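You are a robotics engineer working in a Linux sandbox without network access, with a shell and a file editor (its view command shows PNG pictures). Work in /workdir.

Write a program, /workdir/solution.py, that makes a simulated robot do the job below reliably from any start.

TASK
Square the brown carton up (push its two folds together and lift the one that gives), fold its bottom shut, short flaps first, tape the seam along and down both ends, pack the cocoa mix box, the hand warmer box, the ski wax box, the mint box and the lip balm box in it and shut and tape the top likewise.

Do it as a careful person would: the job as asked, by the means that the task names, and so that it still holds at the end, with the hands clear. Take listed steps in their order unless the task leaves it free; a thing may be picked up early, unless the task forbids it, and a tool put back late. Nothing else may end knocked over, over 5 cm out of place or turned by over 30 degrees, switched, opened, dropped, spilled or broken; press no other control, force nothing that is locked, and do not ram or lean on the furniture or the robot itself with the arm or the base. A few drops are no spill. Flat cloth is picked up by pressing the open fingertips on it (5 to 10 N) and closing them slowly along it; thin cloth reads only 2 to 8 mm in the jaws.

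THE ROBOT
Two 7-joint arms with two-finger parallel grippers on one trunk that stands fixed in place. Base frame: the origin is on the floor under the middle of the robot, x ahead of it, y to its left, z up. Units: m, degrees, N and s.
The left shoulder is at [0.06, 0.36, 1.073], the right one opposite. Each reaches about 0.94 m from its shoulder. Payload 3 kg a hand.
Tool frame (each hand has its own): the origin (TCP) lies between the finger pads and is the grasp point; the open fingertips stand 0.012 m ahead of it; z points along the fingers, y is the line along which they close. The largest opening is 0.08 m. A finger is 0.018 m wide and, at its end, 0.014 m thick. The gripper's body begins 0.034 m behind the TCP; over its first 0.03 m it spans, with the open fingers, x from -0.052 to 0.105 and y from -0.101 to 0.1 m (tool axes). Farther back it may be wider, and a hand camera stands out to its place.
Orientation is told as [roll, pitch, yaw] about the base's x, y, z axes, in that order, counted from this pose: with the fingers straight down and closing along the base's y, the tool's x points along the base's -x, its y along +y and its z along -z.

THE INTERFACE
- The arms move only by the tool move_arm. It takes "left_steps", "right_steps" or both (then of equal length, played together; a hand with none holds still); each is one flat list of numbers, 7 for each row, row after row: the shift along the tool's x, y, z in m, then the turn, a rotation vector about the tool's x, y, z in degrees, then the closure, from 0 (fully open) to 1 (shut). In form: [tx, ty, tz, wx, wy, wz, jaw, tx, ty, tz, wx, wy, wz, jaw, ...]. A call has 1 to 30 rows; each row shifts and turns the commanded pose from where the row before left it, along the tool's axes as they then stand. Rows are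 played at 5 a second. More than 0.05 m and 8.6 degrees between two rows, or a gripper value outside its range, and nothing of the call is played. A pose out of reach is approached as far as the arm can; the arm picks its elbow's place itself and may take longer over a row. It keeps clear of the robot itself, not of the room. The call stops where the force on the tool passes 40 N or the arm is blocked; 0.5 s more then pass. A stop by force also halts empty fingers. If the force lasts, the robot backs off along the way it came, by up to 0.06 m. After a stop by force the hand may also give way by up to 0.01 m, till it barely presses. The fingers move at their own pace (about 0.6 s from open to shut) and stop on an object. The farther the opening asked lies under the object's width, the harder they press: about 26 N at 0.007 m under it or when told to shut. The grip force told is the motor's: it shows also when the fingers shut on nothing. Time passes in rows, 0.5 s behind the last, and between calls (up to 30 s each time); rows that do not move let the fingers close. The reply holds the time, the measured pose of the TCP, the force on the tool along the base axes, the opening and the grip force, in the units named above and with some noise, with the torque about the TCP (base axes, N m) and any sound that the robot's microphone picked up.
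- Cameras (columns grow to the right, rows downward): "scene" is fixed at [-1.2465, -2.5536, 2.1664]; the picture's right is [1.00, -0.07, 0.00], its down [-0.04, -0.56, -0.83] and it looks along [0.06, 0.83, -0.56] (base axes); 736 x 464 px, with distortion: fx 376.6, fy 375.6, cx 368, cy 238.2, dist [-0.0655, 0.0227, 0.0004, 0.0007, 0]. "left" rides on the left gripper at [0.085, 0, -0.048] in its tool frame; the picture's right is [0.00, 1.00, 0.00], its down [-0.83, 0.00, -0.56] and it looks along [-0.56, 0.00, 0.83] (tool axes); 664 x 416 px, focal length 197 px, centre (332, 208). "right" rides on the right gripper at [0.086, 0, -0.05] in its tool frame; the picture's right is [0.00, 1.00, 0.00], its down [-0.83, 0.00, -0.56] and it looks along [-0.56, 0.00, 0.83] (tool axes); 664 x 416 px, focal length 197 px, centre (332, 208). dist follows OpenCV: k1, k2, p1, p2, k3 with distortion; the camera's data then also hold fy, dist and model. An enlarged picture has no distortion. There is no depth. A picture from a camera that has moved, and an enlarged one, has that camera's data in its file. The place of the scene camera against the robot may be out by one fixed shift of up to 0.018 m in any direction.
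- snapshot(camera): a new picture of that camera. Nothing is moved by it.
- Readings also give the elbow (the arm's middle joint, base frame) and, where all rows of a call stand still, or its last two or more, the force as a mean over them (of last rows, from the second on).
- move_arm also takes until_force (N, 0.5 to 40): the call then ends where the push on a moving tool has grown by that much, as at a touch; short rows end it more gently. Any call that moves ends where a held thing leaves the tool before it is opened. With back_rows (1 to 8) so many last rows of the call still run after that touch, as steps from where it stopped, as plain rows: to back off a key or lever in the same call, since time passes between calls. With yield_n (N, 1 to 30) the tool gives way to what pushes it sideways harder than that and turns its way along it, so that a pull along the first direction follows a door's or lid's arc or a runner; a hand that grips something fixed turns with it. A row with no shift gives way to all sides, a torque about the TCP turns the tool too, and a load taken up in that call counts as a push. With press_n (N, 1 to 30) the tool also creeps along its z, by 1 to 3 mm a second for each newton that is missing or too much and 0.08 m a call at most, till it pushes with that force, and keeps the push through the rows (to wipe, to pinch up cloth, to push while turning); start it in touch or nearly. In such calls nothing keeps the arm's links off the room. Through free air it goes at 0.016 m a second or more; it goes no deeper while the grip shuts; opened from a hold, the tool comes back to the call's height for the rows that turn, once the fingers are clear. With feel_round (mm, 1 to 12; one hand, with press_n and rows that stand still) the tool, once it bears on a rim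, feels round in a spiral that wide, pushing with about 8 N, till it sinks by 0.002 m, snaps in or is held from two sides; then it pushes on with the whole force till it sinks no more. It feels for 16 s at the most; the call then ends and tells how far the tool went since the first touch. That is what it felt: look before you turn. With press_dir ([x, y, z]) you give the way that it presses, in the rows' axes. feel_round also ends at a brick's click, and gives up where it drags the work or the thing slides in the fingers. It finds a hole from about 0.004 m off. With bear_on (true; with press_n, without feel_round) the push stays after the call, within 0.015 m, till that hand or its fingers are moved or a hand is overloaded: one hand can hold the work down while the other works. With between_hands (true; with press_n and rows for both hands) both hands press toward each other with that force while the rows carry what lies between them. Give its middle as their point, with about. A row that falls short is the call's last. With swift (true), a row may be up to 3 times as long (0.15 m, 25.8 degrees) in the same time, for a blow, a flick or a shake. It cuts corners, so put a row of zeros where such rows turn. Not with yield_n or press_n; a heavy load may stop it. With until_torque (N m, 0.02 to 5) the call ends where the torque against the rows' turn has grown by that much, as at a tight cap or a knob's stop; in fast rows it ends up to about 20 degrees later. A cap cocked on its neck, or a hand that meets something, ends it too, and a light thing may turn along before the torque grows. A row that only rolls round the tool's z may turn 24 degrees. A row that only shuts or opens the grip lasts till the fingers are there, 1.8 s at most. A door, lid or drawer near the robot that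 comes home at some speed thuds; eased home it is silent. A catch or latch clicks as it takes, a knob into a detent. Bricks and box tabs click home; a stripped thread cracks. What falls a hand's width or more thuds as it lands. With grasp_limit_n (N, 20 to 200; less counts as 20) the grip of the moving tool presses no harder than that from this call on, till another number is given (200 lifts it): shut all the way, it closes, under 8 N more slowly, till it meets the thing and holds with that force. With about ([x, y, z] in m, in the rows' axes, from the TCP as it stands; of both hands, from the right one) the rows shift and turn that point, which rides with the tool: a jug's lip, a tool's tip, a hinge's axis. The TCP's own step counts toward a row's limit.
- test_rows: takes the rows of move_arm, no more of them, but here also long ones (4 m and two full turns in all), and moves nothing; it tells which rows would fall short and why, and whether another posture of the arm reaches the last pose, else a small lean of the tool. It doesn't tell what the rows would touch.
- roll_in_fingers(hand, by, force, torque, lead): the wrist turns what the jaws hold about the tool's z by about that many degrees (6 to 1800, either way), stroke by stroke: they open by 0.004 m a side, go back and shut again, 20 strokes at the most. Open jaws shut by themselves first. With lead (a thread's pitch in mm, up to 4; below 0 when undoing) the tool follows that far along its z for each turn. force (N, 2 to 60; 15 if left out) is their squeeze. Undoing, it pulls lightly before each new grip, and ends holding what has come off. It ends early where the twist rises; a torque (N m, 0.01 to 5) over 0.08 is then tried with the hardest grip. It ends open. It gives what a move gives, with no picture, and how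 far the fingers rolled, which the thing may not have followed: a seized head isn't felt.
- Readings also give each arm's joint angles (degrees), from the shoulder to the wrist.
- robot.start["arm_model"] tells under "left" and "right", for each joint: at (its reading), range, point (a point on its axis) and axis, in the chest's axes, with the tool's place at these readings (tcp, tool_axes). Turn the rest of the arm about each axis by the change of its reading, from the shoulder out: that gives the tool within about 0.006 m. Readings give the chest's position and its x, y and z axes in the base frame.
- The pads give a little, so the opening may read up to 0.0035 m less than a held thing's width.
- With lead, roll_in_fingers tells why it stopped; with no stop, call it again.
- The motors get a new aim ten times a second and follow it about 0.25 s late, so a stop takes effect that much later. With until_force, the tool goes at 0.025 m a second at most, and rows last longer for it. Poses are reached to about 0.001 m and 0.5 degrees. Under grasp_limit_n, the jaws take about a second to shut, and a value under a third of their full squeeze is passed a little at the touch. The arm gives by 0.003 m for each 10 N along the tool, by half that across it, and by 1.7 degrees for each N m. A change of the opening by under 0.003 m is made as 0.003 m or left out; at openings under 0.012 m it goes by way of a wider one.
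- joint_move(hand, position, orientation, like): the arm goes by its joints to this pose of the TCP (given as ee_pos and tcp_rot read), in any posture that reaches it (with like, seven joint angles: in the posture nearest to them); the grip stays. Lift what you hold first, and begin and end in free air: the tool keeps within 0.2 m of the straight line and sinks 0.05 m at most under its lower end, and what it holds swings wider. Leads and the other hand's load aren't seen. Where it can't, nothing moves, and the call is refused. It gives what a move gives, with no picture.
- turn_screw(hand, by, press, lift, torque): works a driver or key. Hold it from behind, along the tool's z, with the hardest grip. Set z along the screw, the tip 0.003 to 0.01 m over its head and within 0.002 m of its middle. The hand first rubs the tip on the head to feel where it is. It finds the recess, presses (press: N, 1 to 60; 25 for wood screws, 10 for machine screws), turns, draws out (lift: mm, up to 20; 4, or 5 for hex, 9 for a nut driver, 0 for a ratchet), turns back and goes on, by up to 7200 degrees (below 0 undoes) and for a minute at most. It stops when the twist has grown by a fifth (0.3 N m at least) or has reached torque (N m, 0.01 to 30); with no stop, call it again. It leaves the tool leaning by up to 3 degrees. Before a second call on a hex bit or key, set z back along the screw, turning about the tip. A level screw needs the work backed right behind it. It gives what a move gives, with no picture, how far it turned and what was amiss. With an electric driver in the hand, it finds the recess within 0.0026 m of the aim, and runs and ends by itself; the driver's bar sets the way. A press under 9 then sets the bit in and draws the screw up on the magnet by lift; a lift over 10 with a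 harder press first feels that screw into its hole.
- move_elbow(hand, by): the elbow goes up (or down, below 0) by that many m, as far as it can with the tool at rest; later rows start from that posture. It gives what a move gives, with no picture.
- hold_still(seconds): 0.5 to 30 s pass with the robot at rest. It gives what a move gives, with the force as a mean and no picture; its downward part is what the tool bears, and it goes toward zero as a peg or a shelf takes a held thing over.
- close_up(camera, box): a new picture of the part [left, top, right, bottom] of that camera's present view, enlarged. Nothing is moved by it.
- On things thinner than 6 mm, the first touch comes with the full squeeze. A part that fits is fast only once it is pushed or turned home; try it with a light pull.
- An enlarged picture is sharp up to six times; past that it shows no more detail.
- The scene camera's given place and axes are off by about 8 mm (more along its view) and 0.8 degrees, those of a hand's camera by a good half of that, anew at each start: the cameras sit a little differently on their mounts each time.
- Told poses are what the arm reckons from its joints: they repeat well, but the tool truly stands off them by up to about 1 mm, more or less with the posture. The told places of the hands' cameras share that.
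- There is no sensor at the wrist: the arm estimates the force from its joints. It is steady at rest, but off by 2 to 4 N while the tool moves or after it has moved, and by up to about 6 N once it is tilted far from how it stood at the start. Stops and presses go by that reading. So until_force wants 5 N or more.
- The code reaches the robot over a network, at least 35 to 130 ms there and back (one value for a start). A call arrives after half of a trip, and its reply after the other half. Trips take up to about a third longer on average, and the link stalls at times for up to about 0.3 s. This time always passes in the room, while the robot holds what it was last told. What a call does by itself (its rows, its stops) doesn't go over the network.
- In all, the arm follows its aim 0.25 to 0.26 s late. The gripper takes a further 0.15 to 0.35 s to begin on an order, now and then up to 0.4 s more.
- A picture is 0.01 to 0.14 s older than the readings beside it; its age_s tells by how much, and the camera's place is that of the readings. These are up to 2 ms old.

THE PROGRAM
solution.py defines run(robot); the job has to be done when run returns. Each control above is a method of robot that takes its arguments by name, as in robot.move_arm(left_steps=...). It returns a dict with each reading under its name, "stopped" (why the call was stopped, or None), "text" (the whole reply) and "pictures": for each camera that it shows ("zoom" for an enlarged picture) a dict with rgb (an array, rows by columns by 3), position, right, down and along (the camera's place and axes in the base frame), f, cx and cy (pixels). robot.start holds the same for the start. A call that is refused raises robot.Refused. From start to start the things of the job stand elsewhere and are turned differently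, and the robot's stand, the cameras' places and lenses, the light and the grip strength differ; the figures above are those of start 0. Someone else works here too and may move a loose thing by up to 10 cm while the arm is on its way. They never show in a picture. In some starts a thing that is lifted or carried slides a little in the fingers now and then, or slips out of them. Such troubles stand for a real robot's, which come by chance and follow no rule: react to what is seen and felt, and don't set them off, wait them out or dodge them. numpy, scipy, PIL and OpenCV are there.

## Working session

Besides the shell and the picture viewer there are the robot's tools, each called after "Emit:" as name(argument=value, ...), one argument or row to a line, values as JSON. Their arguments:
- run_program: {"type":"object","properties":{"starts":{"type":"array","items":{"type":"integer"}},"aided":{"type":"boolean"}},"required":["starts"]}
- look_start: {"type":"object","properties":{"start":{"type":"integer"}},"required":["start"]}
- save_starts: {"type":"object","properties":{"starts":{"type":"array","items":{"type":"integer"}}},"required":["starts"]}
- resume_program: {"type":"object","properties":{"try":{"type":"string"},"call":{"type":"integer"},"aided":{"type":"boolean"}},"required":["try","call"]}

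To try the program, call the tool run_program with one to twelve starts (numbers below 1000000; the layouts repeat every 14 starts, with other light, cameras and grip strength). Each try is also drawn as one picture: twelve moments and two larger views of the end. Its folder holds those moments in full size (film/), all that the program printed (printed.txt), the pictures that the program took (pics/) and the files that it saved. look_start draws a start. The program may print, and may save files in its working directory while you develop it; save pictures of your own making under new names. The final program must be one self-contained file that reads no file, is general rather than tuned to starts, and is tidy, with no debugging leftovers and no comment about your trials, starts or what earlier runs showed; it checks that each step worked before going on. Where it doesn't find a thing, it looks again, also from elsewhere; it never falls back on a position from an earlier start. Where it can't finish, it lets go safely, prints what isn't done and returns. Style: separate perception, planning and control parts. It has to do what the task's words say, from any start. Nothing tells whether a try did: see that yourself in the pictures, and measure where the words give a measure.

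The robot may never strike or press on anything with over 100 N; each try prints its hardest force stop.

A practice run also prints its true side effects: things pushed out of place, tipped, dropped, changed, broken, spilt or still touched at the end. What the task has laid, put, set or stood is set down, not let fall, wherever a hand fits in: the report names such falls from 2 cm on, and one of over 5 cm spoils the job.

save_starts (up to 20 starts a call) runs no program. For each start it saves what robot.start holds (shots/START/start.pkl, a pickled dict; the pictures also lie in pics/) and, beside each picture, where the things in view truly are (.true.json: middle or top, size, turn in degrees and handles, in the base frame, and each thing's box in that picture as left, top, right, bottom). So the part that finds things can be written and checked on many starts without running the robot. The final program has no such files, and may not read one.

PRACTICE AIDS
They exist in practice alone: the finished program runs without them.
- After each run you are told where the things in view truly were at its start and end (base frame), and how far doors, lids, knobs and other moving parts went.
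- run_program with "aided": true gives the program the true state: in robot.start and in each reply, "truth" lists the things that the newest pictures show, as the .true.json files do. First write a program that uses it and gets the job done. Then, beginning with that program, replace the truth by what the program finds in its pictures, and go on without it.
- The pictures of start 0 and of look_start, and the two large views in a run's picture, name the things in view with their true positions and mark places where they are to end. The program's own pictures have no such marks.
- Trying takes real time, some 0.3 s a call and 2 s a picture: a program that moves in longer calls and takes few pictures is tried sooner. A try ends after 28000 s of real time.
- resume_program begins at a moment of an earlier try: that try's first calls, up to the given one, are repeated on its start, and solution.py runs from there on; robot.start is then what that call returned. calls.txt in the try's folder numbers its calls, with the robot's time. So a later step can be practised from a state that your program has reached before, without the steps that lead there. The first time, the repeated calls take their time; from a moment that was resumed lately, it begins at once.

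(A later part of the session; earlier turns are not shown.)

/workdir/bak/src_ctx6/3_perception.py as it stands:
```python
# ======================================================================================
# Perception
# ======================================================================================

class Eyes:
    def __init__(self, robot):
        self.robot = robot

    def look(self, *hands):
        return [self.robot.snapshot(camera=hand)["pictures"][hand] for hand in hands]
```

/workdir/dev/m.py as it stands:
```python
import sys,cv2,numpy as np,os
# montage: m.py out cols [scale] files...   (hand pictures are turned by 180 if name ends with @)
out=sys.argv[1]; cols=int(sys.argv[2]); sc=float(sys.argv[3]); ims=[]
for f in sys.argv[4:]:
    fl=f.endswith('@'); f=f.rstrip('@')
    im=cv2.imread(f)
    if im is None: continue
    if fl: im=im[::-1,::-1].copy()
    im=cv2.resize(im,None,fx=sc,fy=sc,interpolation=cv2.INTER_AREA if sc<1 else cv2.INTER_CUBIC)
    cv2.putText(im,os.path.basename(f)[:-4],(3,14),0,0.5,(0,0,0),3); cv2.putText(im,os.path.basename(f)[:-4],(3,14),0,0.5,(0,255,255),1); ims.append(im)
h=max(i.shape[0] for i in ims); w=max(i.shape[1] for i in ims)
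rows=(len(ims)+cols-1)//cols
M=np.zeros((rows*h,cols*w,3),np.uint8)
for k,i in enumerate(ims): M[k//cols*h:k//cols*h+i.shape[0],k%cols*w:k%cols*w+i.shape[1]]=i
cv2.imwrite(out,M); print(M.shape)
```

```bash
cd /workdir; cat src/3_perception.py
```

```text
# ======================================================================================
# Perception: the shapes are fitted to their outlines in the hand cameras' pictures
# ======================================================================================

COLOURS = {  # the middle and half the width of the range of hues, and the least saturation
    "blue": (222, 25, 0.32), "orange": (18, 9, 0.5), "yellow": (48, 12, 0.42),
    "green": (138, 40, 0.3), "red": (0, 11, 0.35), "tape": (28, 9, 0.6), "brown": (32, 14, 0.3)}

COARSE = 4  # pixels to a cell of the map of what stands before the camera
FAR_TO_FINE = (0.03, 0.02, 0.012, 0.008, 0.005, 0.005)  # how far edges are looked for, by round
STEPS = np.linspace(-1, 1, 25)  # across an edge


def ramp(value, middle, width):
    return np.clip(0.5 + (value - middle) / width, 0, 1)


class View:
    """A picture from a hand's camera, whose told pose is corrected by that of its mount."""

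    def __init__(self, hand, picture, reading, mount):
        self.hand, self.mount = hand, mount
        self.told = Pose(picture["position"],
                         np.column_stack([picture[axis] for axis in ("right", "down", "along")]))
        self.focus, self.centre = picture["f"], np.array([picture["cx"], picture["cy"]]) - 0.5
        rgb = cv2.GaussianBlur(np.float32(picture["rgb"]) / 255, (0, 0), 0.7)
        _, saturation, value = cv2.split(cv2.cvtColor(rgb, cv2.COLOR_RGB2HSV))
        greys = rgb[(saturation < 0.28) & (0.2 < value) & (value < 0.9)]
        if len(greys) > 5000:
            rgb /= np.median(greys / greys.mean(axis=1, keepdims=True), axis=0)
        self.tones, self.hsv = np.sqrt(rgb), cv2.split(cv2.cvtColor(rgb, cv2.COLOR_RGB2HSV))
        self.likenesses = {}
        self.screen = self.depths([b for h in SIDE for b in hand_blocks(hand_pose(reading, h))])

    @property
    def camera(self):
        return self.told @ self.mount

    def depths(self, blocks):
        """A coarse map of how far off the camera sees blocks."""
        rows, columns = (np.arange(COARSE / 2, size, COARSE) for size in self.tones.shape[:2])
        cells = (np.stack(np.meshgrid(columns, rows), axis=-1) - self.centre) / self.focus
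        rays = np.insert(cells, 2, 1, axis=-1).reshape(-1, 3) @ self.camera.R.T
        depths = first_hit(self.camera.p, rays, blocks).reshape(len(rows), -1)
        return cv2.erode(np.float32(np.minimum(depths, 9)), np.ones((3, 3)))

    def behind(self, blocks):
        """This view, knowing that these blocks hide what lies behind them."""
        view = copy(self)
        view.screen = np.minimum(self.screen, self.depths(blocks)) if blocks else self.screen
        return view

    def likeness(self, colour):
        """For each pixel, from -1 if it has not a colour to 1 if it has; 0 in the dark."""
        if colour not in self.likenesses:
            (hue, saturation, value), (middle, half, least) = self.hsv, COLOURS[colour]
            has = ramp(-np.abs(nearest(hue, middle) - middle), -half, 6) * ramp(saturation, least * np.minimum(1, 1.7 - value), 0.14)
            self.likenesses[colour] = np.float32((2 * has - 1) * ramp(value, 0.08, 0.08))
        return self.likenesses[colour]

    def project(self, points):
        """For a table of points: their pixels, and whether they are in plain sight."""
        local = np.float32(self.camera.inverse() @ points)
        depth = np.maximum(local[..., 2], 0.001)
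        pixels = np.float32(local[..., :2] * (self.focus / depth)[..., None] + self.centre)
        screen = cv2.remap(self.screen, (pixels - 1.5) / COARSE, None, cv2.INTER_NEAREST)
        return pixels, (0.02 < depth) & (depth < screen)

    def shows(self, colour, points):
        """The likeness to a colour at a table of points; 0 where they are out of sight."""
        pixels, in_sight = self.project(points)
        return cv2.remap(self.likeness(colour), pixels, None, cv2.INTER_LINEAR) * in_sight


class Eyes:
    def __init__(self, robot, arms):
        self.robot, self.arms = robot, arms
        self.mounts = {hand: Pose() for hand in SIDE}

    def look(self, *hands):
        return [View(hand, self.robot.snapshot(camera=hand)["pictures"][hand],
                     self.arms.reading, self.mounts[hand]) for hand in hands]


# ---- Matching edges ----

@lru_cache(maxsize=None)
def edge_samples(sizes):
    """Points along the edges of blocks: the block's number, and in its frame the point, the
    edge's direction and the normals of both its faces."""
    numbers, samples, spacing = [], [], 0.004 if len(sizes) == 1 else 0.007
    for (number, size), axis, u, v in product(enumerate(sizes), range(3), (1, -1), (1, -1)):
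        along, one, other = np.roll(np.eye(3), -axis, axis=0) * ((1,), (u,), (v,))
        count = int(size[axis] / spacing)
        for share in (np.arange(count) + 0.5) / max(count, 1) - 0.5:
            numbers.append(number)
            samples.append([(share * along + (one + other) / 2) * size, along, one, other])
    return np.array(numbers), np.array(samples)


def in_room(blocks, numbers, samples):
    """Samples of blocks' edges, brought into the base frame."""
    turned = np.einsum("nij,nkj->nki", np.array([b.pose.R for b in blocks])[numbers], samples)
    turned[:, 0] += np.array([block.pose.p for block in blocks])[numbers]
    return turned.transpose(1, 0, 2)


class Outline:
    """The edges of parts (or of only one) that a view should show, and where it shows them
    within a reach.

    Across each edge, the thing ends where its colour does and the tones change most. Each
    match is a plane through the camera, in which its point of the edge should lie.
    """

    def __init__(self, view, parts, reach, only=None):
        colours, blocks = zip(*parts)
        eye = view.camera.p
        numbers, samples = edge_samples(tuple(tuple(block.size) for block in blocks))
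        wanted = np.isin(numbers, np.flatnonzero(colours) if only is None else only)
        numbers, samples = numbers[wanted], samples[wanted]
        points, along, one, other = in_room(blocks, numbers, samples)
        rays = points - eye
        distance = np.linalg.norm(rays, axis=1)
        outward = np.cross(along, rays)
        outward *= (np.sign((outward * (one + other)).sum(axis=1))
                    / np.linalg.norm(outward, axis=1))[:, None]
        keep = np.flatnonzero((rays * one).sum(axis=1) * (rays * other).sum(axis=1) < 0)
        beyond = (first_hit(eye, (rays + 0.002 * outward)[keep], blocks) - 1) * distance[keep]
        self.whole = max((beyond > 0.015).sum(), 1)
        seen = (beyond > (0.015 if reach < 0.015 else 9)) & view.project(points[None])[1][0, keep]
        keep, is_free = keep[seen], np.isinf(beyond[seen])
        self.view, self.numbers, self.samples = view, numbers[keep], samples[keep, :1]
        self.is_free = is_free
        self.grain = 0.0006 + distance[keep] / view.focus  # how well an edge can be placed
        self.planes = np.zeros((0, 3))
        self.trust = self.inside = self.confirmed = np.zeros(0)
        if len(keep):
            across = outward[keep] * np.maximum(reach, 3 * self.grain)[:, None]
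            lines = points[keep, None] + STEPS[:, None] * across[:, None]
            ends = self.find_ends(lines, np.array(colours)[self.numbers], is_free)
            planes = np.cross(along[keep], ends - eye) @ view.camera.R
            self.planes = planes / np.linalg.norm(planes, axis=1, keepdims=True)

    def find_ends(self, lines, colours, is_free):
        pixels, in_sight = self.view.project(lines)
        tones = cv2.remap(self.view.tones, pixels, None, cv2.INTER_LINEAR)
        change = tones[:, 4:] - tones[:, :-4]  # within a thing only shade counts, not print or tape
        change_of_value = tones[:, 4:].max(axis=2) - tones[:, :-4].max(axis=2)
        contrast = np.where(is_free[:, None], np.linalg.norm(change, axis=2), 1.3 * np.abs(change_of_value))
        contrast *= in_sight[:, 4:] * in_sight[:, :-4]
        contrast = np.pad(contrast / (contrast + 0.08), ((0, 0), (2, 2)))
        likeness = np.zeros(in_sight.shape)
        for colour in set(colours):
            likeness[colours == colour] = self.view.shows(colour, lines[colours == colour])
        self.inside = likeness[:, :10].max(axis=1)
        self.confirmed = (((likeness[:, 17:21].mean(axis=1) < 0.3) | ~is_free)
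                          & (contrast[:, 9:16].max(axis=1)
                             > np.maximum(0.3 + 0.15 * is_free, contrast[:, 18:].max(axis=1) - 0.1)))
        outer = tones[:, -1:]  # print that reaches the edge stands out from a grey ground
        is_grey = np.ptp(tones, axis=2) < 0.08
        printed = ramp(np.abs(tones - outer).mean(axis=2), 0.1, 0.06) * is_grey * is_grey[:, -1:]
        likeness = np.maximum(likeness, 1.5 * printed * in_sight * in_sight[:, -1:] - 1)
        run = np.cumsum(np.maximum(likeness, 0.5 * likeness) * is_free[:, None], axis=1)
        run -= np.minimum.accumulate(np.minimum(run, 0), axis=1)
        rows, best = np.arange(len(run)), np.argmax(run / 8 + contrast - 0.3 * STEPS ** 2, axis=1)
        self.trust = (0.2 + contrast[rows, best]) * np.where(self.inside > -0.1, 1, 0.1)
        return lines[rows, best]

    def gaps(self, blocks, mount=Pose()):
        """How far the edges' points lie off their matches, in units of their grain."""
        points = (self.view.camera @ mount).inverse() @ in_room(blocks, self.numbers, self.samples)[0]
        return (points * self.planes).sum(axis=1) / self.grain


def solve(views, build, spread, reaches):
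    """The changes, each of about its spread, for which what build makes of them fits the
    views best. Build gives the parts of things, and a change of each camera's mount."""
    def gaps(x):
        parts, mounts = build(x * spread)
        blocks = [block for _, block in parts]
        return np.concatenate([outline.gaps(blocks, outline.view.mount.inverse() @ mounts[outline.view.hand]
                                            if mounts else Pose()) for outline in outlines])

    x, free = np.zeros(len(spread)), np.eye(len(spread))[np.nonzero(spread)]
    for reach in reaches:
        parts, mounts = build(x * spread)
        for view in views if mounts else ():
            view.mount = mounts[view.hand]
        outlines = [Outline(view, parts, reach) for view in views]
        now, step = gaps(x), np.zeros(len(free))
        slopes = np.column_stack([(gaps(x + 0.01 * change) - now) / 0.01 for change in free])
        trust = np.concatenate([outline.trust for outline in outlines])
        scale = reach / 0.006
        for shrink in (4, 2, 1, 0.7):
            weights = trust / (1 + ((now + slopes @ step) / (scale * shrink)) ** 2) / (4 * scale ** 2)
            step = -np.linalg.solve(slopes.T * weights @ slopes + np.eye(len(free)),
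                                    slopes.T * weights @ now + free @ x)
        x = x + step @ free
    return x * spread


def agreement(views, thing):
    """From 0 to 1, how well the views bear a thing out: enough of its outline is in sight,
    it lies on edges, and most of it has its colour."""
    outlines = [Outline(view, thing.parts(), 0.006) for view in views]
    count, confirmed, coloured = np.sum([(len(outline.numbers), outline.confirmed.sum(),
                                          (outline.inside > -0.1).sum()) for outline in outlines], axis=0)
    in_sight = max(len(outline.numbers) / outline.whole for outline in outlines)
    return confirmed / (count + 2) * min(coloured / (0.72 * count + 1), 1) * min(in_sight / 0.4, 1)


def close_agreement(views, thing):
    """The share of a thing's outline that lies right on an edge of its colour. Seen from
    near by and against the room, edges alone prove little."""
    outlines = [Outline(view, thing.parts(), 0.002) for view in views]
    borne_out = np.concatenate([outline.confirmed * (outline.inside > 0.3) for outline in outlines])
    return borne_out.sum() / (len(borne_out) + 1)


def changed(thing, change, frame=None):
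    """A thing shifted and turned, along the axes of a frame or else about its own place. For
    the carton, further numbers change its skew and its upper flaps."""
    frame = frame or Pose(thing.pose.p)
    thing = replace(thing, pose=frame @ Pose(change[:3], turn(change[3:6])) @ frame.inverse() @ thing.pose)
    if len(change) > 6:
        thing = replace(thing, skew=thing.skew + change[6], flaps=thing.flaps + np.pad(change[7:], (0, 4)))
    return thing


def fitted(views, thing, spread, reaches=FAR_TO_FINE, frame=None):
    change = solve(views, lambda x: (changed(thing, x, frame).parts(), None), np.array(spread), reaches)
    return changed(thing, change, frame)


def best_of(views, candidates, good=0.88, least=0.66, rating=agreement):
    """The first candidate that agrees well with the views, else the best one, or None. The
    likelier ones come first, so a later one has to be clearly better."""
    best, to_beat = None, least
    for thing in candidates:
        score = rating(views, thing)
        if score > to_beat:
            best, to_beat = thing, score + 0.04
        if to_beat > good + 0.04:
            break
    return best


def likely_places(views, thing, yaws, count=3):
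    """A thing, moved to those places on the table and turned by those yaws at which it covers
    most of its colours. The places lie apart from each other."""
    grid = np.stack(np.meshgrid(np.arange(0.5, 1.02, 0.012), np.arange(-0.7, 0.55, 0.012), 0), axis=-1)
    places = grid.reshape(-1, 3)
    base = np.mean([block.pose.p for block in thing.blocks()], axis=0) * (1, 1, 0)
    scores = np.zeros((len(yaws), len(places)))
    for colour in {colour for colour, _ in thing.parts() if colour}:
        inner = np.vstack([block.pose @ (CUBE * block.size * share) for share in (0.4, 0.9)
                           for own, block in thing.parts() if own == colour])
        inner = inner[np.random.default_rng(0).permutation(len(inner))[:32]] - base
        for (row, yaw), view in product(enumerate(yaws), views):
            likeness = view.shows(colour, places[:, None] + inner @ turn(yaw * Z).T)
            scores[row] += np.maximum(likeness, 0.3 * likeness).mean(axis=1)
    for _ in range(count):
        row, column = np.unravel_index(scores.argmax(), scores.shape)
        if scores[row, column] > 0.1:
            yield changed(thing, np.r_[places[column] - base, yaws[row] * Z], Pose(base))
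        scores[:, np.linalg.norm(places - places[column], axis=1) < 0.04] = 0


# ---- Finding things: each finder gives None if the views do not show the thing ----

ON_TABLE = (0.03, 0.03, 0, 0, 0, 15)  # spreads: shifts along and turns about x, y, z
ANYHOW = (0.02, 0.02, 0.012, 8, 8, 15)


def find_flat_carton(views, table):
    """The carton as it lies at first. That also tells about how high the table is."""
    guesses = (Carton(level(z=table + rise), "flat", FLAT_SKEW) for rise in (0, -0.04, 0.04))
    return best_of(views, (fitted(views, guess, (0.03, 0.03, 0.03, 0, 0, 15), (0.05, *FAR_TO_FINE))
                           for at_height in guesses
                           for guess in likely_places(views, at_height, range(-45, 46, 9), 1)),
                   0.4, 0.25)


def calibrated(views, scene, table=None):
    """The scene and the cameras' mounts that fit all views, with the table's height if felt."""
    things = [thing for thing in (scene.carton, scene.gun, *scene.loose.values()) if thing]

    def split(changes):
        rise, changes = changes[0] + (table or scene.table) - scene.table, changes[1:].reshape(-1, 6)
        return ([changed(thing, change + np.r_[rise * Z, 0, 0, 0])
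                 for thing, change in zip(things, changes[2:])],
                {hand: Pose(change[:3], turn(change[3:])) for hand, change in zip(SIDE, changes)})

    def build(changes):
        found, mounts = split(changes)
        return [part for thing in found for part in thing.parts()], mounts

    spread = np.r_[0 if table else 0.02, (0.004, 0.004, 0.008, 0.5, 0.5, 0.5) * 2, ON_TABLE * len(things)]
    found, mounts = split(solve(views, build, spread, (*FAR_TO_FINE, 0.005)))
    found = {thing.name: thing for thing in found}
    carton = found.pop(Carton.name)
    return Scene(carton.pose.p[2], carton, found.pop(Gun.name, None), found), mounts


def find_gun(views, scene):
    """Where it was; else anywhere on the table, on either side; else on something."""
    views = [view.behind(scene.carton.blocks()) for view in views]
    lying = Gun(level(z=scene.table + GUN_AXIS_HEIGHT))
    overturned = Gun(lying.pose @ Pose(0.008 * Z, turn(-4 * Y) @ turn(180 * X)))

    def anyhow(gun, reaches):
        return fitted(views, gun, (0.02, 0.02, 0.012, 15, 8, 15), reaches,
                      gun.pose @ Pose(ROLL[0].pose.p))

    def candidates():
        if scene.gun:
            old = scene.gun.pose
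            yield fitted(views, Gun(level(*old.p[:2], 0, old.yaw) @ lying.pose), ON_TABLE)
            yield anyhow(scene.gun, FAR_TO_FINE[1:])
        places = [place for gun in (lying, overturned)
                  for place in likely_places(views[-4:], gun, range(0, 360, 12))]
        yield from (fitted(views, place, ON_TABLE) for place in places)
        for place, rise in product(places, (0.005, 0.03)):
            yield anyhow(Gun(place.pose + rise * Z), (0.03, *FAR_TO_FINE))

    return best_of(views, candidates(), 0.7)


def resting(box, height):
    """A box let down or raised to a height, and laid level on its lowest face."""
    stance = max(QUARTER_TURNS, key=lambda frame: frame[2] @ box.pose.R[2])
    lie = level(*box.pose.p[:2], height + np.abs(stance[2]) @ box.size / 2,
                bearing(box.pose.R @ stance[0]))
    return Box(box.name, lie @ Pose(R=stance))


def find_box(views, name, scene):
    """Where it was; else anywhere on the table, on any face; else on something or aslant."""
    others = scene.blocks(without=[name, Gun.name])
    gun = [Block(block.pose, block.size + 0.015) for block in scene.gun.blocks()]  # red, too
    views = [view.behind(others + gun) for view in views]

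    def underside(box):
        return box.blocks()[0].corners()[:, 2].min()

    def is_borne(box):
        rise = underside(box) - scene.table
        return -0.008 < rise and (rise < 0.008 or clearance(box.blocks()[0].surface(), others) < 0.01)

    old = scene.loose.get(name)
    if old:
        height = underside(old) if underside(old) > scene.table + 0.005 else scene.table
        box = fitted(views, resting(old, height), ON_TABLE)
        if agreement(views, box) > 0.8:
            return box

    def candidates():
        if old:
            yield from (box, fitted(views, old, ANYHOW))
        for stance in (np.eye(3), turn(90 * X), turn(90 * Y)):
            lying = resting(Box(name, Pose(R=stance)), scene.table)
            for place, yaw in product(likely_places(views, lying, range(0, 180, 30)), (0, 45, -45)):
                yield fitted(views, changed(place, np.r_[0, 0, 0, yaw * Z]), ON_TABLE)
        for rise in (0.01, 0.04, 0.08):
            raised = resting(Box(name, Pose()), scene.table + rise)
            for place in likely_places(views, raised, range(0, 180, 15), 2):
                yield fitted(views, place, np.multiply(ANYHOW, 2), (0.03, *FAR_TO_FINE))

    return best_of(views, filter(is_borne, candidates()))


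def find_held(views, guess, hand):
    """A held thing can slide and turn between the flats of the jaws, and a box be askew."""
    is_box = isinstance(guess, Box)
    spread = (0.01, 0.003, 0.004, 4, 6, 6) if is_box else (0.01, 0.001, 0.006, 1, 10, 1)
    turns = [0 * Y, *[15 * Z, -15 * Z] * is_box, 12 * Y, -12 * Y, 25 * Y, -25 * Y]
    guesses = (changed(guess, np.r_[0, 0, 0, turned], hand) for turned in turns)
    fits = (fitted(views, turned, spread, FAR_TO_FINE[first:], hand)
            for turned in guesses for first in (3, 1))
    return best_of(views, fits, 0.52, 0.25, close_agreement)


def settled(views, carton):
    stands = carton.stance == "standing"
    carton = fitted(views, carton, (*ON_TABLE, 2 if stands else 15, 0, 0, 0, 0),
                    (0.045, 0.035, 0.03, 0.025, 0.02, 0.016))
    return fitted(views, carton, (*ON_TABLE, 6, *[8 * stands] * 4), (*FAR_TO_FINE[2:], 0.005))


def with_flaps(views, carton, numbers):
    """A standing carton with these flaps at the angles that the views bear out best."""
    def support(bent, number):
        outlines = [Outline(view, bent.parts(), 0.006, only=4 + number) for view in views]
        return sum(np.where(o.confirmed * (o.inside > 0.5), 1, -1.5).sum() for o in outlines)

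    if carton.stance != "standing":
        return carton
    for number in numbers:
        carton = max((carton, *(carton.bent([number], angle) for angle in range(-96, 100, 3))),
                     key=lambda bent: support(bent, number))
    return fitted(views, carton, (*ON_TABLE, 6, 8, 8, 8, 8), FAR_TO_FINE[3:])


def find_carton(views, scene, bends=()):
    """Near where it should be, else anywhere. The flaps that were bent may stand anyhow."""
    views = [view.behind(scene.blocks(without=[Carton.name])) for view in views[-4:]]
    expected = with_flaps(views, settled(views, scene.carton), bends)
    score = agreement(views, expected) * is_same_place(expected, scene.carton, 0.015)
    if score > 0.68:
        return expected

    def candidates():
        yield from (expected, *(settled(views, shape) for shape in scene.instead))
        places = [guess for shape in (scene.carton, *scene.instead)
                  for guess in likely_places(views, shape, range(-30, 31, 6), 1)]
        fits = [expected]
        for shift, yaw, guess in islice(product((0 * X, X, -X, Y, -Y), (0, 10, -10), places), 22):
            fits.append(settled(views, changed(guess, np.r_[0.025 * shift, yaw * Z])))
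            yield fits[-1]
        for fit in sorted(fits, key=lambda fit: -agreement(views, fit))[:3]:
            yield with_flaps(views, fit, LONG_FLAPS + SHORT_FLAPS)

    return best_of(views, candidates(), 0.76, 0.66) or (expected if score > 0.5 else None)


def is_there(views, scene):
    """Whether views from near by show the carton where it is believed to be."""
    views = [view.behind(scene.blocks(without=[Carton.name])) for view in views]
    seen = fitted(views, scene.carton, ON_TABLE)
    return agreement(views, seen) > 0.35 and is_same_place(seen, scene.carton)


def is_same_place(thing, other, distance=0.008):
    return np.less(thing.pose.apart(other.pose), (distance, 4)).all()


def is_taped(view, carton):
    """Whether most of the seam, as it would lie when shut, is redder than the card beside it."""
    grid = [[(along, across, LONG_HINGE) for across in (-0.055, -0.005, 0.005, 0.055)]
            for along in np.linspace(-0.1, 0.1, 21)]
    pixels, in_sight = view.project(carton.middle @ grid)
    tones = cv2.remap(view.tones, pixels, None, cv2.INTER_LINEAR)[in_sight.all(axis=1)]
    redness = tones[..., 0] / (tones.mean(axis=-1) + 0.01)
    is_redder = redness[:, 1:3].min(axis=1) > redness[:, ::3].mean(axis=1) + 0.005
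    return is_redder.sum() > len(grid) / 2
```

```bash
cd /workdir; ls runs/070_start20 runs/070_start20/film; head -120 runs/070_start20/log.txt | cut -c1-220
```

```text
runs/070_start20:
calls.txt
dev.pkl
film
film.png
log.txt
pics
printed.txt
s002.png
s003.png
s005.png
s006.png
s008.png
s009.png
s011.png
s012.png
s019.png
s024.png
s026.png
s031.png
s033.png
s040.png
s044.png
s046.png
s053.png
s057.png
s059.png
s060.png
s062.png
s063.png
s065.png
s066.png
s079.png
s080.png
s082.png
s083.png
s086.png
s087.png
s095.png
s096.png
s098.png
s099.png
s102.png
s103.png
s111.png
s112.png
s114.png
s115.png
s123.png
s124.png
s126.png
s127.png
s130.png
s131.png
s139.png
s140.png
s142.png
s143.png
solution.py

runs/070_start20/film:
00_0s.png
01_24s.png
02_50s.png
03_69s.png
04_85s.png
05_107s.png
06_121s.png
07_152s.png
08_191s.png
09_233s.png
10_260s.png
11_293s.png
== find the things (call 0, t 0)
  1 t2.9 attempt>survey l[600,180,1073]F[0,-2,0]w80 q[7,4,12,114,-1,63,19] r[601,-298,1073]F[-2,1,0]w80 q[8,-1,-2,119,0,62,7] 
   see flat [2, 3]: flat[696,8,735] yaw-16.4 skew88.0 [0,0,0,0,0,0,0,0] ag0.80  
  4 t6.6 survey>travel l[741,162,995]F[-1,0,0]w80 q[10,28,8,94,-11,50,32] r[650,-147,995]F[0,2,0]w80 q[20,16,2,110,-12,50,71] 
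  7 t10.0 survey>travel l[741,162,995]F[0,-1,0]w80 q[-6,31,25,91,-6,54,-48] r[650,-146,996]F[0,0,0]w80 q[6,14,14,115,-1,41,-14] 
  10 t13.4 survey>travel l[741,162,996]F[1,-2,0]w80 q[-10,41,35,76,-14,74,-113] r[650,-146,994]F[0,1,-1]w80 q[-4,19,24,107,3,55,-86]  [712,80,742]-106/0
   mounts {'l': '[-1,3,4][4,-5,7]', 'r': '[3,-3,-3][-1,0,-1]'} table 0.7375 flat[692,8,738] yaw-16.2 skew88.0 [0,0,0,0,0,0,0,0]
   see gun [11, 12]: tape gun[856,-466,767] yaw5.0 tilt0 ag0.85 4s 
   see box [11, 12]: cocoa mix box[862,242,756] yaw3.7 tilt0 ag0.99  
   see box [11, 12]: hand warmer box[725,287,756] yaw-175.1 tilt0 ag0.98  
   see box [11, 12]: ski wax box[594,288,752] yaw96.3 tilt0 ag0.92  
   see box [11, 12]: mint box[751,-290,750] yaw48.9 tilt0 ag0.96  
   see box [11, 12]: lip balm box[892,-194,749] yaw85.6 tilt0 ag0.99  
  13 t23.5 feel_table>travel r[580,-281,800]F[0,1,0]w0 q[9,25,0,131,1,24,8]  [712,80,742]-106/0
  14 t25.1 survey>feel_table r[581,-280,765]F[-1,1,1]w0 q[9,30,0,130,1,20,8]  [712,80,742]-106/0
  15 t27.0 survey>feel_table r[580,-281,752]F[-1,1,0]w0 q[9,32,0,130,1,18,8]  [712,80,742]-106/0 stopped in row 7 (right hand): the force on the tool changed by as much as was asked; the commanded pose now lies on the ro
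  16 t28.2 survey>feel_table r[580,-280,800]F[-2,1,-1]w0 q[9,25,0,131,0,24,8]  [712,80,742]-106/0
   mounts {'l': '[-2,6,2][6,-4,7]', 'r': '[3,-1,-4][0,0,-1]'} table 0.7396 flat[692,8,740] yaw-16.2 skew88.0 [0,0,0,0,0,0,0,0]; tape gun[856,-466,769] yaw5.1 tilt0; cocoa mix box[862,242,758] yaw3.5 tilt0; hand warmer bo
== make room for the carton (call 16, t 28.2)
  17 t43.1 park>travel l[560,280,1080]F[1,-2,0]w80 q[-14,-8,22,126,3,62,7]  [712,80,742]-106/0
  18 t46.0 approach>travel r[895,-196,847]F[-3,2,1]w27 q[18,62,-10,65,-4,26,24]  [712,80,742]-106/0
   see box [19]: lip balm box[893,-194,751] yaw85.4 tilt0 ag0.97  
  20 t50.2 approach_box>approach r[896,-196,846]F[-2,2,1]w27 q[18,63,-10,64,-4,26,24]  [712,80,742]-106/0
  21 t53.5 shift>drag r[895,-196,781]F[-1,1,1]w27 q[17,71,-10,58,-4,23,25]  [712,80,742]-106/0
  22 t57.4 shift>drag r[842,-176,755]F[4,0,6]w27 q[23,65,-13,77,-5,11,30]  [738,92,745]-121/2
  23 t59.2 shift>drag r[840,-175,840]F[-2,2,0]w27 q[24,53,-12,84,-5,16,28]  [738,93,742]-122/0
   see box [24]: lip balm box[869,-274,751] yaw84.7 tilt0 ag0.97 MOVED 0.106 1  
  25 t63.4 approach>travel r[872,-276,846]F[-2,3,0]w32 q[20,61,-18,64,2,42,46]  [738,93,742]-122/0
   see box [26]: lip balm box[869,-274,751] yaw85.0 tilt0 ag0.97  
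  27 t65.4 approach_box>approach r[872,-276,846]F[-2,3,0]w32 q[19,61,-18,64,2,42,46]  [738,93,742]-122/0
  28 t68.6 shift>drag r[873,-277,781]F[-1,2,0]w32 q[18,68,-18,60,3,39,47]  [738,93,742]-122/0
  29 t71.8 shift>drag r[845,-271,776]F[1,2,8]w32 q[21,63,-18,72,2,33,48]  [738,93,742]-122/0
  30 t73.5 shift>drag r[843,-272,861]F[-3,2,-1]w32 q[23,53,-19,77,1,38,46]  [738,93,742]-122/0
   see box [31]: lip balm box[841,-269,751] yaw85.0 tilt0 ag0.97  
  32 t79.1 approach>travel r[841,-269,827]F[-2,0,0]w74 q[3,64,7,53,-7,63,-51]  [738,93,742]-122/0
   see box [33]: lip balm box[841,-270,751] yaw85.2 tilt0 ag0.97  
  34 t80.8 approach_box>approach r[841,-269,828]F[-2,0,0]w74 q[3,64,7,53,-7,63,-51]  [738,93,742]-122/0
  35 t82.8 shift>take_box r[841,-270,758]F[-1,2,1]w74 q[4,73,6,48,-7,60,-51]  [738,93,742]-122/0
  36 t84.5 take_hold>grip r[841,-270,758]F[0,2,0]w43 q[4,73,6,48,-7,60,-51]  [738,93,742]-122/0
  37 t85.6 is_holding>wait   [738,93,742]-122/0
  38 t87.2 take_box>take_hold r[841,-270,808]F[-1,1,-2]w43 q[3,66,7,52,-7,62,-51]  [738,93,742]-122/0
  39 t93.4 lay_box_down>travel r[641,-275,798]F[-1,1,-2]w43 q[27,34,-18,118,20,31,84]  [738,93,742]-122/0
   see held [40]: lip balm box[640,-277,794] yaw-79.4 tilt10 ag0.69 moved[2,0,2][0,-10,10]  
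  41 t97.1 shift>lay_box_down r[641,-274,758]F[0,2,1]w40 q[18,38,-10,116,35,27,80]  [738,93,742]-122/0
  42 t98.0 let_go>grip r[641,-274,758]F[0,1,0]w75 q[18,38,-10,116,34,28,80]  [738,93,742]-122/0
  43 t99.8 lay_box_down>let_go r[641,-274,837]F[0,0,-1]w75 q[22,28,-14,120,29,34,85]  [738,93,742]-122/0
   see box [44]: lip balm box[641,-274,751] yaw-98.3 tilt0 ag0.97  
  45 t106.8 approach>travel r[766,-273,829]F[0,0,0]w68 q[8,53,2,71,-12,68,-35]  [738,93,742]-122/0
   see box [46]: mint box[751,-291,752] yaw48.1 tilt0 ag0.97  
  47 t108.5 approach_box>approach r[767,-274,829]F[0,1,-1]w68 q[8,54,2,70,-12,68,-33]  [738,93,742]-122/0
  48 t110.4 shift>take_box r[767,-273,758]F[-1,0,-1]w68 q[8,61,2,68,-12,64,-33]  [738,93,742]-122/0
  49 t112.8 take_hold>grip r[767,-273,760]F[0,1,1]w45 q[8,61,2,68,-12,64,-33]  [738,93,742]-122/0
  50 t113.8 is_holding>wait   [738,93,742]-122/0
  51 t115.4 take_box>take_hold r[767,-273,809]F[0,0,-3]w45 q[8,56,2,70,-12,67,-33]  [738,93,742]-122/0
  52 t121.5 lay_box_down>travel r[815,-274,800]F[0,2,-2]w45 q[9,59,-8,68,27,55,79]  [738,93,742]-122/0
   see held [53]: mint box[814,-250,789] yaw-89.2 tilt0 ag0.93 moved[0,-1,-3][0,0,1]  
  54 t124.3 shift>lay_box_down r[815,-274,764]F[-1,0,-1]w45 q[9,63,-7,66,27,53,79]  [738,93,742]-122/0
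  55 t125.3 let_go>grip r[816,-274,764]F[-1,0,-1]w69 q[8,64,-7,65,27,54,79]  [738,93,742]-122/0
  56 t127.1 lay_box_down>let_go r[815,-274,844]F[-1,1,-1]w69 q[9,55,-8,69,26,58,80]  [738,93,742]-122/0
   see box [57]: mint box[816,-249,752] yaw-89.7 tilt0 ag0.97  
== square the carton up (call 57, t 127.1)
  58 t131.5 approach>travel l[751,210,835]F[0,-1,1]w40 q[-8,48,26,87,-25,51,-80] r[636,-183,836]F[0,1,0]w42 q[20,28,-4,120,44,27,84]  [738,93,742]-122/0
   see there [59, 60]: False  
  61 t135.8 search>travel l[645,186,1090]F[1,-1,-1]w80 q[-8,12,23,101,8,70,5] r[601,-152,1089]F[0,0,-2]w80 q[19,4,-1,112,14,64,19]  [738,93,742]-122/0
   see carton [62, 63]: flat[700,29,740] yaw-31.8 skew87.6 [0,0,0,0,0,0,0,0] ag0.95 MOVED 0.023 16  
  64 t140.6 approach>travel l[809,208,833]F[0,-2,0]w40 q[-6,60,28,65,-27,61,-99] r[595,-139,836]F[-1,1,-1]w40 q[24,24,0,128,45,15,104] 
   see there [65, 66]: True  
  67 t141.6 approach_carton>approach l[809,208,833]F[1,-2,0]w40 q[-6,60,28,65,-27,61,-99] r[595,-139,837]F[-1,1,0]w40 q[24,24,0,128,45,15,104]  [738,93,742]-122/0
  68 t143.7 attempt>square l[809,208,753]F[1,0,-1]w40 q[-4,69,25,61,-28,56,-99] r[595,-140,757]F[-2,1,0]w40 q[19,37,7,122,55,8,92]  [738,93,742]-122/0
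  69 t145.7 attempt>square l[804,202,755]F[7,10,-1]w40 q[-4,68,25,63,-29,55,-98] r[601,-132,756]F[-8,-8,2]w40 q[21,37,5,121,54,9,95]  [742,101,743]-122/0
  70 t152.2 attempt>square l[792,181,854]F[4,3,0]w40 q[-11,71,39,48,-10,80,-110] r[652,-50,892]F[-3,-3,3]w40 q[46,30,-19,112,47,27,113] l wall99 [734,87,795]-122/29
  71 t154.8 attempt>square l[769,143,908]F[4,3,0]w40 q[-13,70,45,49,-2,86,-109] r[673,-17,899]F[-4,-4,-1]w40 q[40,32,-10,107,60,22,102] l wall135 [722,69,823]-122/48
  72 t165.4 square>wait  l wall135 [722,68,823]-122/48
  73 t167.2 attempt>square l[789,180,909]F[10,9,1]w40 q[-7,78,43,27,-3,97,-111] r[695,19,899]F[-12,-12,2]w40 q[42,38,-12,99,55,24,109] l wall135 [743,105,823]-122/49 left hand out of reach, approached as far as the arm c
TROUBLE square the carton up the left arm cannot reach a pose
== recover (call 73)
  74 t168.6 _logged_recover>recover r[695,18,917]F[-11,-11,-2]w40 q[43,36,-13,99,53,26,111] l wall135 [738,97,833]-121/42
  75 t170.3 _logged_recover>recover r[696,24,1034]F[-1,0,-1]w40 q[58,29,-33,97,50,38,119] l wall88 [715,72,742]-128/0 heard: thud
  76 t171.7 _logged_recover>recover l[785,172,927]F[2,-1,-1]w40 q[-6,77,43,27,-2,98,-110] l wall88 [715,72,742]-128/0
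  77 t173.7 _logged_recover>recover l[746,181,1048]F[0,-2,0]w40 q[-20,55,47,57,4,93,-106] l wall88 [715,72,742]-128/0
  78 t178.1 search>travel l[643,193,1090]F[2,-2,0]w80 q[-14,12,29,102,7,70,5] r[600,-145,1090]F[0,0,0]w80 q[47,5,-30,111,16,64,18] l wall88 [715,72,742]-128/0
   see carton [79, 80]: flat[714,70,740] yaw-37.9 skew2.5 [0,0,0,0,0,0,0,0] ag0.82 MOVED 0.060 6  
  81 t182.1 park>travel l[560,280,1080]F[0,-1,0]w80 q[-17,-8,25,126,4,62,6] r[561,-398,1078]F[-1,2,-1]w80 q[40,-11,-42,126,-8,62,2] l wall88
   see gun [82, 83]: tape gun[857,-466,769] yaw5.4 tilt0 ag0.89  
   see box [82, 83]: cocoa mix box[864,243,758] yaw3.8 tilt0 ag0.98  
   see box [82, 83]: hand warmer box[725,288,758] yaw-175.6 tilt0 ag0.96  
   see box [82, 83]: ski wax box[593,288,754] yaw96.4 tilt0 ag0.98  
   see box [82, 83]: mint box[815,-249,752] yaw-87.9 tilt0 ag0.93  
   see box [82, 83]: lip balm box[641,-273,751] yaw-98.5 tilt0 ag0.99  
  84 t184.6 unwind>unwind r[562,-398,1079]F[0,0,0]w80 q[-6,-8,1,126,1,61,-5] l wall88 [715,72,742]-128/0
== square the carton up (call 84, t 184.6)
  85 t191.1 approach>travel l[802,177,849]F[-8,4,32]w40 q[-7,60,33,66,-30,61,-102] r[636,-30,984]F[-1,2,-1]w40 q[88,40,-68,109,62,49,119]  [715,72,742]-128/0
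   see there [86, 87]: True  
  88 t192.2 approach_carton>approach l[802,177,849]F[-7,4,32]w40 q[-7,60,33,66,-30,61,-102] r[636,-30,984]F[-1,2,-1]w40 q[88,40,-68,109,62,49,119] 
  89 t193.1 attempt>square l[804,176,850]F[2,-1,7]w40 q[-7,60,33,66,-29,61,-103] r[638,-30,981]F[-2,2,0]w40 q[87,40,-67,109,62,49,119]  stops so far: 1, the hardest at 55 N stopped in row 2 (left hand): the force on the 
TROUBLE square the carton up stopped in row 2 (left hand): the force on the tool passed its limit at 55 N (the readings are from after the stop); the commanded pose is now the measured one
== recover (call 89)
  90 t195.2 _logged_recover>recover r[636,-31,1001]F[-1,1,-1]w40 q[91,41,-72,109,64,53,119]  stops so far: 1, the hardest at 55 N
  91 t196.2 _logged_recover>recover r[636,-30,1035]F[-1,1,-2]w40 q[94,46,-81,107,67,61,119]  stops so far: 1, the hardest at 55 N
  92 t197.5 _logged_recover>recover l[803,177,867]F[0,0,-2]w40 q[-7,58,33,67,-29,62,-103]  stops so far: 1, the hardest at 55 N
  93 t199.9 _logged_recover>recover l[803,176,1030]F[1,-2,-1]w40 q[-6,50,35,57,-24,79,-105]  stops so far: 1, the hardest at 55 N
  94 t204.5 search>travel l[667,248,1090]F[1,-2,0]w80 q[-17,15,27,98,6,73,0] r[623,-89,1089]F[1,-1,-1]w80 q[82,26,-70,101,39,73,9]  stops so far: 1, the hardest at 55 N
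   see carton [95, 96]: flat[716,71,740] yaw-38.3 skew1.1 [0,0,0,0,0,0,0,0] ag0.82  
  97 t208.0 park>travel l[560,280,1079]F[2,-1,-1]w80 q[-18,-8,26,126,4,62,6] r[559,-401,1080]F[0,2,-1]w80 q[105,21,-115,126,21,65,-21]  stops so far: 1, the hardest at 55 N
   see gun [98, 99]: tape gun[857,-466,769] yaw5.4 tilt0 ag0.89  
   see box [98, 99]: cocoa mix box[864,243,758] yaw3.8 tilt0 ag0.93  
   see box [98, 99]: hand warmer box[725,287,758] yaw-175.8 tilt0 ag0.97  
   see box [98, 99]: ski wax box[594,287,754] yaw96.1 tilt0 ag0.98  
   see box [98, 99]: mint box[816,-250,752] yaw-87.4 tilt0 ag0.94  
   see box [98, 99]: lip balm box[642,-274,751] yaw-98.7 tilt0 ag0.99  
  100 t212.7 unwind>unwind r[560,-401,1080]F[-1,-1,0]w80 q[-4,-8,-1,127,0,62,-5]  [716,72,742]-128/0 stops so far: 1, the hardest at 55 N
== square the carton up (call 100, t 212.7)
  101 t219.2 approach>travel l[802,177,849]F[-8,5,33]w40 q[-7,60,32,66,-30,61,-103] r[639,-27,984]F[-1,2,-1]w40 q[88,42,-69,108,64,51,118]  [717,72,742]-128/0 stops so far: 1, the hardest at 55 N
   see there [102, 103]: True  
  104 t220.2 approach_carton>approach l[803,177,849]F[-7,5,33]w40 q[-7,60,32,66,-30,61,-103] r[639,-27,984]F[-1,2,-1]w40 q[88,42,-69,108,64,51,119]  stops so far: 1, the hardest at 55 N
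  105 t221.1 attempt>square l[805,176,850]F[2,-1,6]w40 q[-7,60,33,66,-29,61,-104] r[639,-27,982]F[-1,1,-2]w40 q[88,41,-68,108,64,51,118]  stops so far: 2, the hardest at 55 N stopped in row 2 (left hand): the force on th
TROUBLE square the carton up stopped in row 2 (left hand): the force on the tool passed its limit at 51 N (the readings are from after the stop); the commanded pose is now the measured one
== recover (call 105)
  106 t222.4 _logged_recover>recover r[639,-27,1002]F[-1,1,1]w40 q[90,43,-73,108,65,55,119]  stops so far: 2, the hardest at 55 N
  107 t224.2 _logged_recover>recover r[639,-27,1035]F[-1,-1,0]w40 q[94,48,-82,106,68,62,119]  stops so far: 2, the hardest at 55 N
```

```bash
cd /workdir; cat dev/overlay_log.py | head -120; grep -H "MOVED 0.0[3-9]\|MOVED 0.1" runs/0[3-7]*/log.txt | grep "see box" | grep -v "tilt[1-9][0-9]" | sed 's/runs\///; s/\/log.txt: *see box//' | cut -c1-130 | awk '{k=$1; sub(/^[0-9]+_/,"",k); if (!(k $3 in s)) {s[k $3]=1; print}}' | head -40
```

```text
# ---------------- development overlay: logging ----------------
import builtins, json, pickle, os, time, traceback
from scipy.optimize import least_squares
def log(*a):
    with open('log.txt','a') as f: builtins.print(*a,file=f)
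DEV=dict(q=1,truth=[],n=0,job=None,call=0,shots=[],t=0)
def fmt(v,k=1000): return str(np.round(np.asarray(v,float)*k).astype(int).tolist()).replace(', ',',')
def brief():
    s={t['name'].replace('brown carton ','').replace(' flap','').replace(' bottom','B').replace(' top','T').replace('ack','').replace('ront','').replace('eft','').replace('ight',''):round(t['now']) for t in DEV['truth'] if 'now' in t and abs(t['now'])>2 and abs(t['now']-90)>1.5 and t['name'] not in('brown carton right wall','brown carton back wall')}
    t=TT('brown carton')
    return ' '.join(f'{k}{v}' for k,v in sorted(s.items()))+(f" {fmt(t['centre'])}{t['yaw']:.0f}/{t['tilt']}" if t else '')
def TT(name): return next((t for t in DEV['truth'] if t['name']==name),None)
class Spy:
    def __init__(s,robot): s._r=robot; s.start=robot.start; s.Refused=robot.Refused; DEV['truth']=robot.start.get('truth') or []
    def __getattr__(s,name):
        f=getattr(s._r,name)
        def call(**kw):
            r=f(**kw); DEV['call']+=1; DEV['t']=r.get('time',DEV['t'])
            if name=='snapshot':
                DEV['shots'].append(dict(call=DEV['call'],hand=kw['camera'],truth=r.get('truth'),pic={k:v for k,v in r['pictures'][kw['camera']].items() if k!='rgb'},reading={k:v for k,v in DEV['job'].arms.reading.items() if k not in('truth','pictures','arm_model','text')}))
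                r['pictures'][kw['camera']]['call']=DEV['call']
                cv2.imwrite(f"s{DEV['call']:03d}.png",np.asarray(r['pictures'][kw['camera']]['rgb'])[:,:,::-1])
                if 'truth' in r:
                    fresh={t['name']:t for t in (DEV['truth'] if DEV.get('lastsnap')==DEV['call']-1 else [])}; fresh.update({t['name']:t for t in r['truth']}); DEV['truth']=list(fresh.values()); DEV['lastsnap']=DEV['call']
            else:
                if 'truth' in r: DEV['truth']=r['truth']
                hs=[h for h in SIDE if h+'_steps' in kw]
                who=[x.name for x in traceback.extract_stack()[-5:-1] if x.name not in('move','note','<lambda>','call','wrapped','run')]
                extra=[l for l in r['text'].split('\n') if l.strip() and not l.startswith(('left_','right_','chest','time')) and 'joints allow' not in l]
                log(f"  {DEV['call']} t{r.get('time')} {'>'.join(who[-2:])}",' '.join(f"{h[0]}{fmt(r[h+'_ee_pos'])}F{fmt(r[h+'_force'],1)}w{r[h+'_grip_width']*1000:.0f}"+(' q'+fmt(r[h+'_joint angles'],1) if DEV.get('q') or name=='joint_move' else '') for h in hs+[kw.get('hand')]*('hand' in kw)),brief(),*[e[:150] for e in extra])
            return r
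        return call
def plain(x):
    if isinstance(x,Pose): return ('Pose',x.p,x.R,x.gap)
    if isinstance(x,Box): return ('Box',x.name,plain(x.pose))
    if isinstance(x,Gun): return ('Gun',plain(x.pose))
    if isinstance(x,Carton): return ('Carton',plain(x.pose),x.stance,x.skew,x.flaps)
    if isinstance(x,Scene): return ('Scene',x.table,plain(x.carton),plain(x.gun),plain(x.loose),plain(x.packed),plain(x.instead))
    if isinstance(x,dict): return ('View',x['call']) if 'rgb' in x else {k:plain(v) for k,v in x.items()}
    if isinstance(x,(list,tuple)): return [plain(v) for v in x]
    return x
DEV['cases']=[]
def show(x):
    if isinstance(x,Carton): return f"{x.stance}{fmt(x.pose.p)} yaw{x.pose.yaw:.1f} skew{x.skew:.1f} {fmt(x.flaps,1)}"
    if isinstance(x,(Box,Gun)): return f"{x.name}{fmt(x.pose.p)} yaw{x.pose.yaw:.1f} tilt{np.degrees(np.arccos(min(1,abs(x.pose.R[2,2])))):.0f}"
    if isinstance(x,Scene): return f"table {x.table:.4f} "+'; '.join(show(t) for t in (x.carton,x.gun,*x.loose.values()) if t)
    return str(x)
_Job_init=Job.__init__
def _init(s,robot): _Job_init(s,robot); DEV['job']=s
Job.__init__=_init
_steps=Job.steps
def _logged_steps(s):
    def wrap(what,f):
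        def wrapped():
            log(f"== {what} (call {DEV['call']}, t {DEV['t']})")
            DEV.setdefault('states',{})[DEV['call']]=(what,plain(s.scene),plain(s.gun_home),plain(getattr(s.eyes,'mounts',None)))
            try: f()
            except Trouble as t: log('TROUBLE',what,t); raise
        return wrapped
    return [(w,wrap(w,f)) for w,f in _steps(s)]
Job.steps=_logged_steps
_recover=Job.recover
def _logged_recover(s):
    log(f"== recover (call {DEV['call']})")
    try: _recover(s)
    except Trouble as t: log('TROUBLE recover',t); raise
Job.recover=_logged_recover
_run=run
def run(robot):
    t0=time.time()
    try: _run(Spy(robot))
    except SystemExit: pass
    except Exception as e: log(traceback.format_exc()); print('CRASH',repr(e))
    finally:
        pickle.dump({k:DEV.get(k) for k in ('shots','cases','states')},open('dev.pkl','wb')); log(f"END call {DEV['call']} t {DEV['t']} real {time.time()-t0:.0f} cpu {time.process_time():.0f}")
050_start9: cocoa mix box[859,236,758] yaw73.0 tilt0  MOVED 0.048 13
057_start3: mint box[847,-286,752] yaw130.0 tilt0  MOVED 0.078 1
057_start3: lip balm box[572,-321,751] yaw-104.0 tilt0  MOVED 0.031 10
061_start3 [32]: lip balm box[639,-300,751] yaw146.8 tilt0 ag0.97 MOVED 0.057 1  
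062_start3 [298]: mint box[743,-558,752] yaw55.6 tilt0 ag0.97 MOVED 0.096 176  
062_start9 [64, 65]: mint box[640,-319,751] yaw179.3 tilt0 ag0.97 MOVED 0.073 4  
069_start12 [136, 137]: lip balm box[821,-268,751] yaw-93.1 tilt0 ag0.97 MOVED 0.032 2  
069_start12 [149, 150]: mint box[560,-317,752] yaw177.2 tilt0 ag0.92 MOVED 0.051 1  
069_start12 [362, 363]: lip balm box[634,-297,751] yaw71.7 tilt0 ag0.97 MOVED 0.168 162  
070_start20 [24]: lip balm box[869,-274,751] yaw84.7 tilt0 ag0.97 MOVED 0.106 1  
070_start21 [49]: mint box[596,-390,752] yaw19.6 tilt0 ag0.97 MOVED 0.080 1  
070_start26 [25]: lip balm box[921,-173,751] yaw12.7 tilt0 ag0.97 MOVED 0.056 1  
```

```bash
cd /workdir; grep -n -B16 "see box \[64, 65\]: mint" runs/062_start9/log.txt | cut -c1-170 | grep -v "see box \[64\|see gun"; echo; grep -n -B8 -A6 "^  29 " runs/070_start14/log.txt | cut -c1-330
```

```text
62-   see box [53]: ski wax box[790,199,753] yaw179.6 tilt0 ag0.98  
63-  54 t100.3 park>travel l[561,279,1080]F[0,0,0]w80 q[14,-7,-5,125,-1,62,10]  [717,17,742]-93/0
64-  55 t103.2 approach>travel r[686,-300,831]F[1,1,2]w68 q[-3,34,9,110,-8,37,8]  [717,17,742]-93/0
65-   see box [56]: mint box[710,-298,751] yaw-177.2 tilt0 ag0.97  
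66-  57 t104.3 approach_box>approach r[686,-299,831]F[1,0,1]w68 q[-3,34,9,110,-8,37,8]  [717,17,742]-93/0
67-  58 t106.3 shift>take_box r[687,-298,776]F[2,0,2]w68 q[-3,40,9,108,-11,32,10]  [717,17,742]-93/0 stops so far: 1, the hardest at 40 N stopped in row 7 (right hand): t
68-TROUBLE make room for the carton stopped in row 7 (right hand): the force on the tool passed its limit at 40 N (the readings are from after the stop); the commanded po
69-== recover (call 58)
70-  59 t107.6 _logged_recover>recover r[687,-299,796]F[0,0,0]w68 q[-4,38,10,108,-10,34,9]  [717,17,742]-93/0 stops so far: 1, the hardest at 40 N
71-  60 t110.2 _logged_recover>recover r[686,-299,996]F[1,1,0]w68 q[-6,18,12,106,-5,56,6]  [717,17,742]-93/0 stops so far: 1, the hardest at 40 N
72-  61 t112.3 search>travel l[664,119,1089]F[0,0,1]w80 q[18,18,1,91,13,73,7] r[620,-218,1089]F[2,0,2]w80 q[-5,4,16,111,13,65,14]  [717,17,742]-93/0 stops so far: 1, the 
73-   see carton [62, 63]: flat[712,-58,739] yaw-3.2 skew88.3 [0,0,0,0,0,0,0,0] ag0.78  

24-  21 t46.1 shift>drag r[858,-369,780]F[-2,0,2]w32 q[20,65,-26,74,-4,27,60]  [734,-9,742]-111/0
25-  22 t49.2 shift>drag r[877,-346,776]F[-3,-3,7]w32 q[20,69,-25,65,-3,32,62]  [734,-9,742]-111/0
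26-  23 t51.0 shift>drag r[876,-345,862]F[-2,0,0]w32 q[21,59,-26,71,-4,36,59]  [734,-9,742]-111/0
27-   see box [24]: lip balm box[874,-345,751] yaw15.5 tilt0 ag0.97  
28-  25 t55.0 approach>travel r[895,-340,828]F[-2,-1,2]w67 q[-15,64,22,68,-4,25,-34]  [734,-9,742]-111/0
29-   see box [26]: lip balm box[874,-345,751] yaw15.8 tilt0 ag0.97  
30-  27 t56.0 approach_box>approach r[895,-340,828]F[-2,-1,2]w67 q[-15,64,22,68,-4,25,-35]  [734,-9,742]-111/0
31-  28 t58.0 shift>take_box r[899,-340,775]F[-11,2,26]w66 q[-13,71,20,64,-5,20,-36]  [734,-9,742]-111/0
32:  29 t59.4 take_hold>grip r[895,-340,756]F[-3,-1,1]w56 q[-13,73,21,62,-4,22,-36]  [734,-9,742]-111/0 stops so far: 1, the hardest at 62 N stopped in row 1 (right hand): the force on the tool passed its limit at 62 N (the readings are from after the stop); the commanded pose is now the me
33-  30 t60.7 take_hold>grip r[894,-340,757]F[-2,-1,0]w40 q[-13,73,20,62,-4,22,-36]  [734,-9,742]-111/0 stops so far: 1, the hardest at 62 N
34-  31 t61.8 is_holding>wait   [734,-9,742]-111/0 stops so far: 1, the hardest at 62 N
35-  32 t63.4 take_box>take_hold r[894,-340,808]F[-2,-2,2]w40 q[-14,66,21,68,-4,23,-35]  [734,-9,742]-111/0 stops so far: 1, the hardest at 62 N
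36-  33 t68.4 lay_box_down>travel r[815,-372,797]F[-2,0,0]w40 q[25,66,-32,66,-1,57,100]  [734,-9,742]-111/0 stops so far: 1, the hardest at 62 N
37-   see held [34]: lip balm box[816,-351,791] yaw-91.8 tilt1 ag0.91 moved[0,1,1][1,0,-2]  
38-  35 t70.6 shift>lay_box_down r[815,-371,759]F[-2,-2,1]w40 q[24,71,-31,63,-1,56,100]  [734,-9,742]-111/0 stops so far: 1, the hardest at 62 N
```

```bash
cd /workdir; grep "mint\|gun" runs/070_start14/log.txt | head -8 | cut -c1-170; python3 dev/m.py v/a.png 2 1.0 runs/070_start14/s024.png runs/070_start14/s026.png
```

```text
   see gun [11, 12]: tape gun[886,-549,769] yaw5.6 tilt0 ag0.86 3s 
   see box [11, 12]: mint box[682,-379,752] yaw32.0 tilt0 ag0.97  
   mounts {'l': '[1,1,1][1,3,1]', 'r': '[1,0,1][2,-2,4]'} table 0.7396 flat[707,-79,740] yaw-21.4 skew88.0 [0,0,0,0,0,0,0,0]; tape gun[886,-550,769] yaw5.5 tilt0; cocoa m
   see box [40]: mint box[681,-378,752] yaw32.0 tilt0 ag0.97  
   see held [47]: mint box[692,-378,790] yaw-85.8 tilt3 ag0.80 moved[4,1,-2][-1,2,4] OFF[-2,-2,-3]0 fl0  
   see box [51]: mint box[693,-370,752] yaw-86.0 tilt0 ag0.97  
   see gun [144]: tape gun[887,-548,769] yaw6.2 tilt0 ag0.81  
  145 t327.9 take_gun>approach r[704,-535,843]F[-1,0,1]w48 q[-5,35,-10,110,25,25,-40]  [686,9,866]166/90 stops so far: 1, the hardest at 62 N
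(416, 1328, 3)
```

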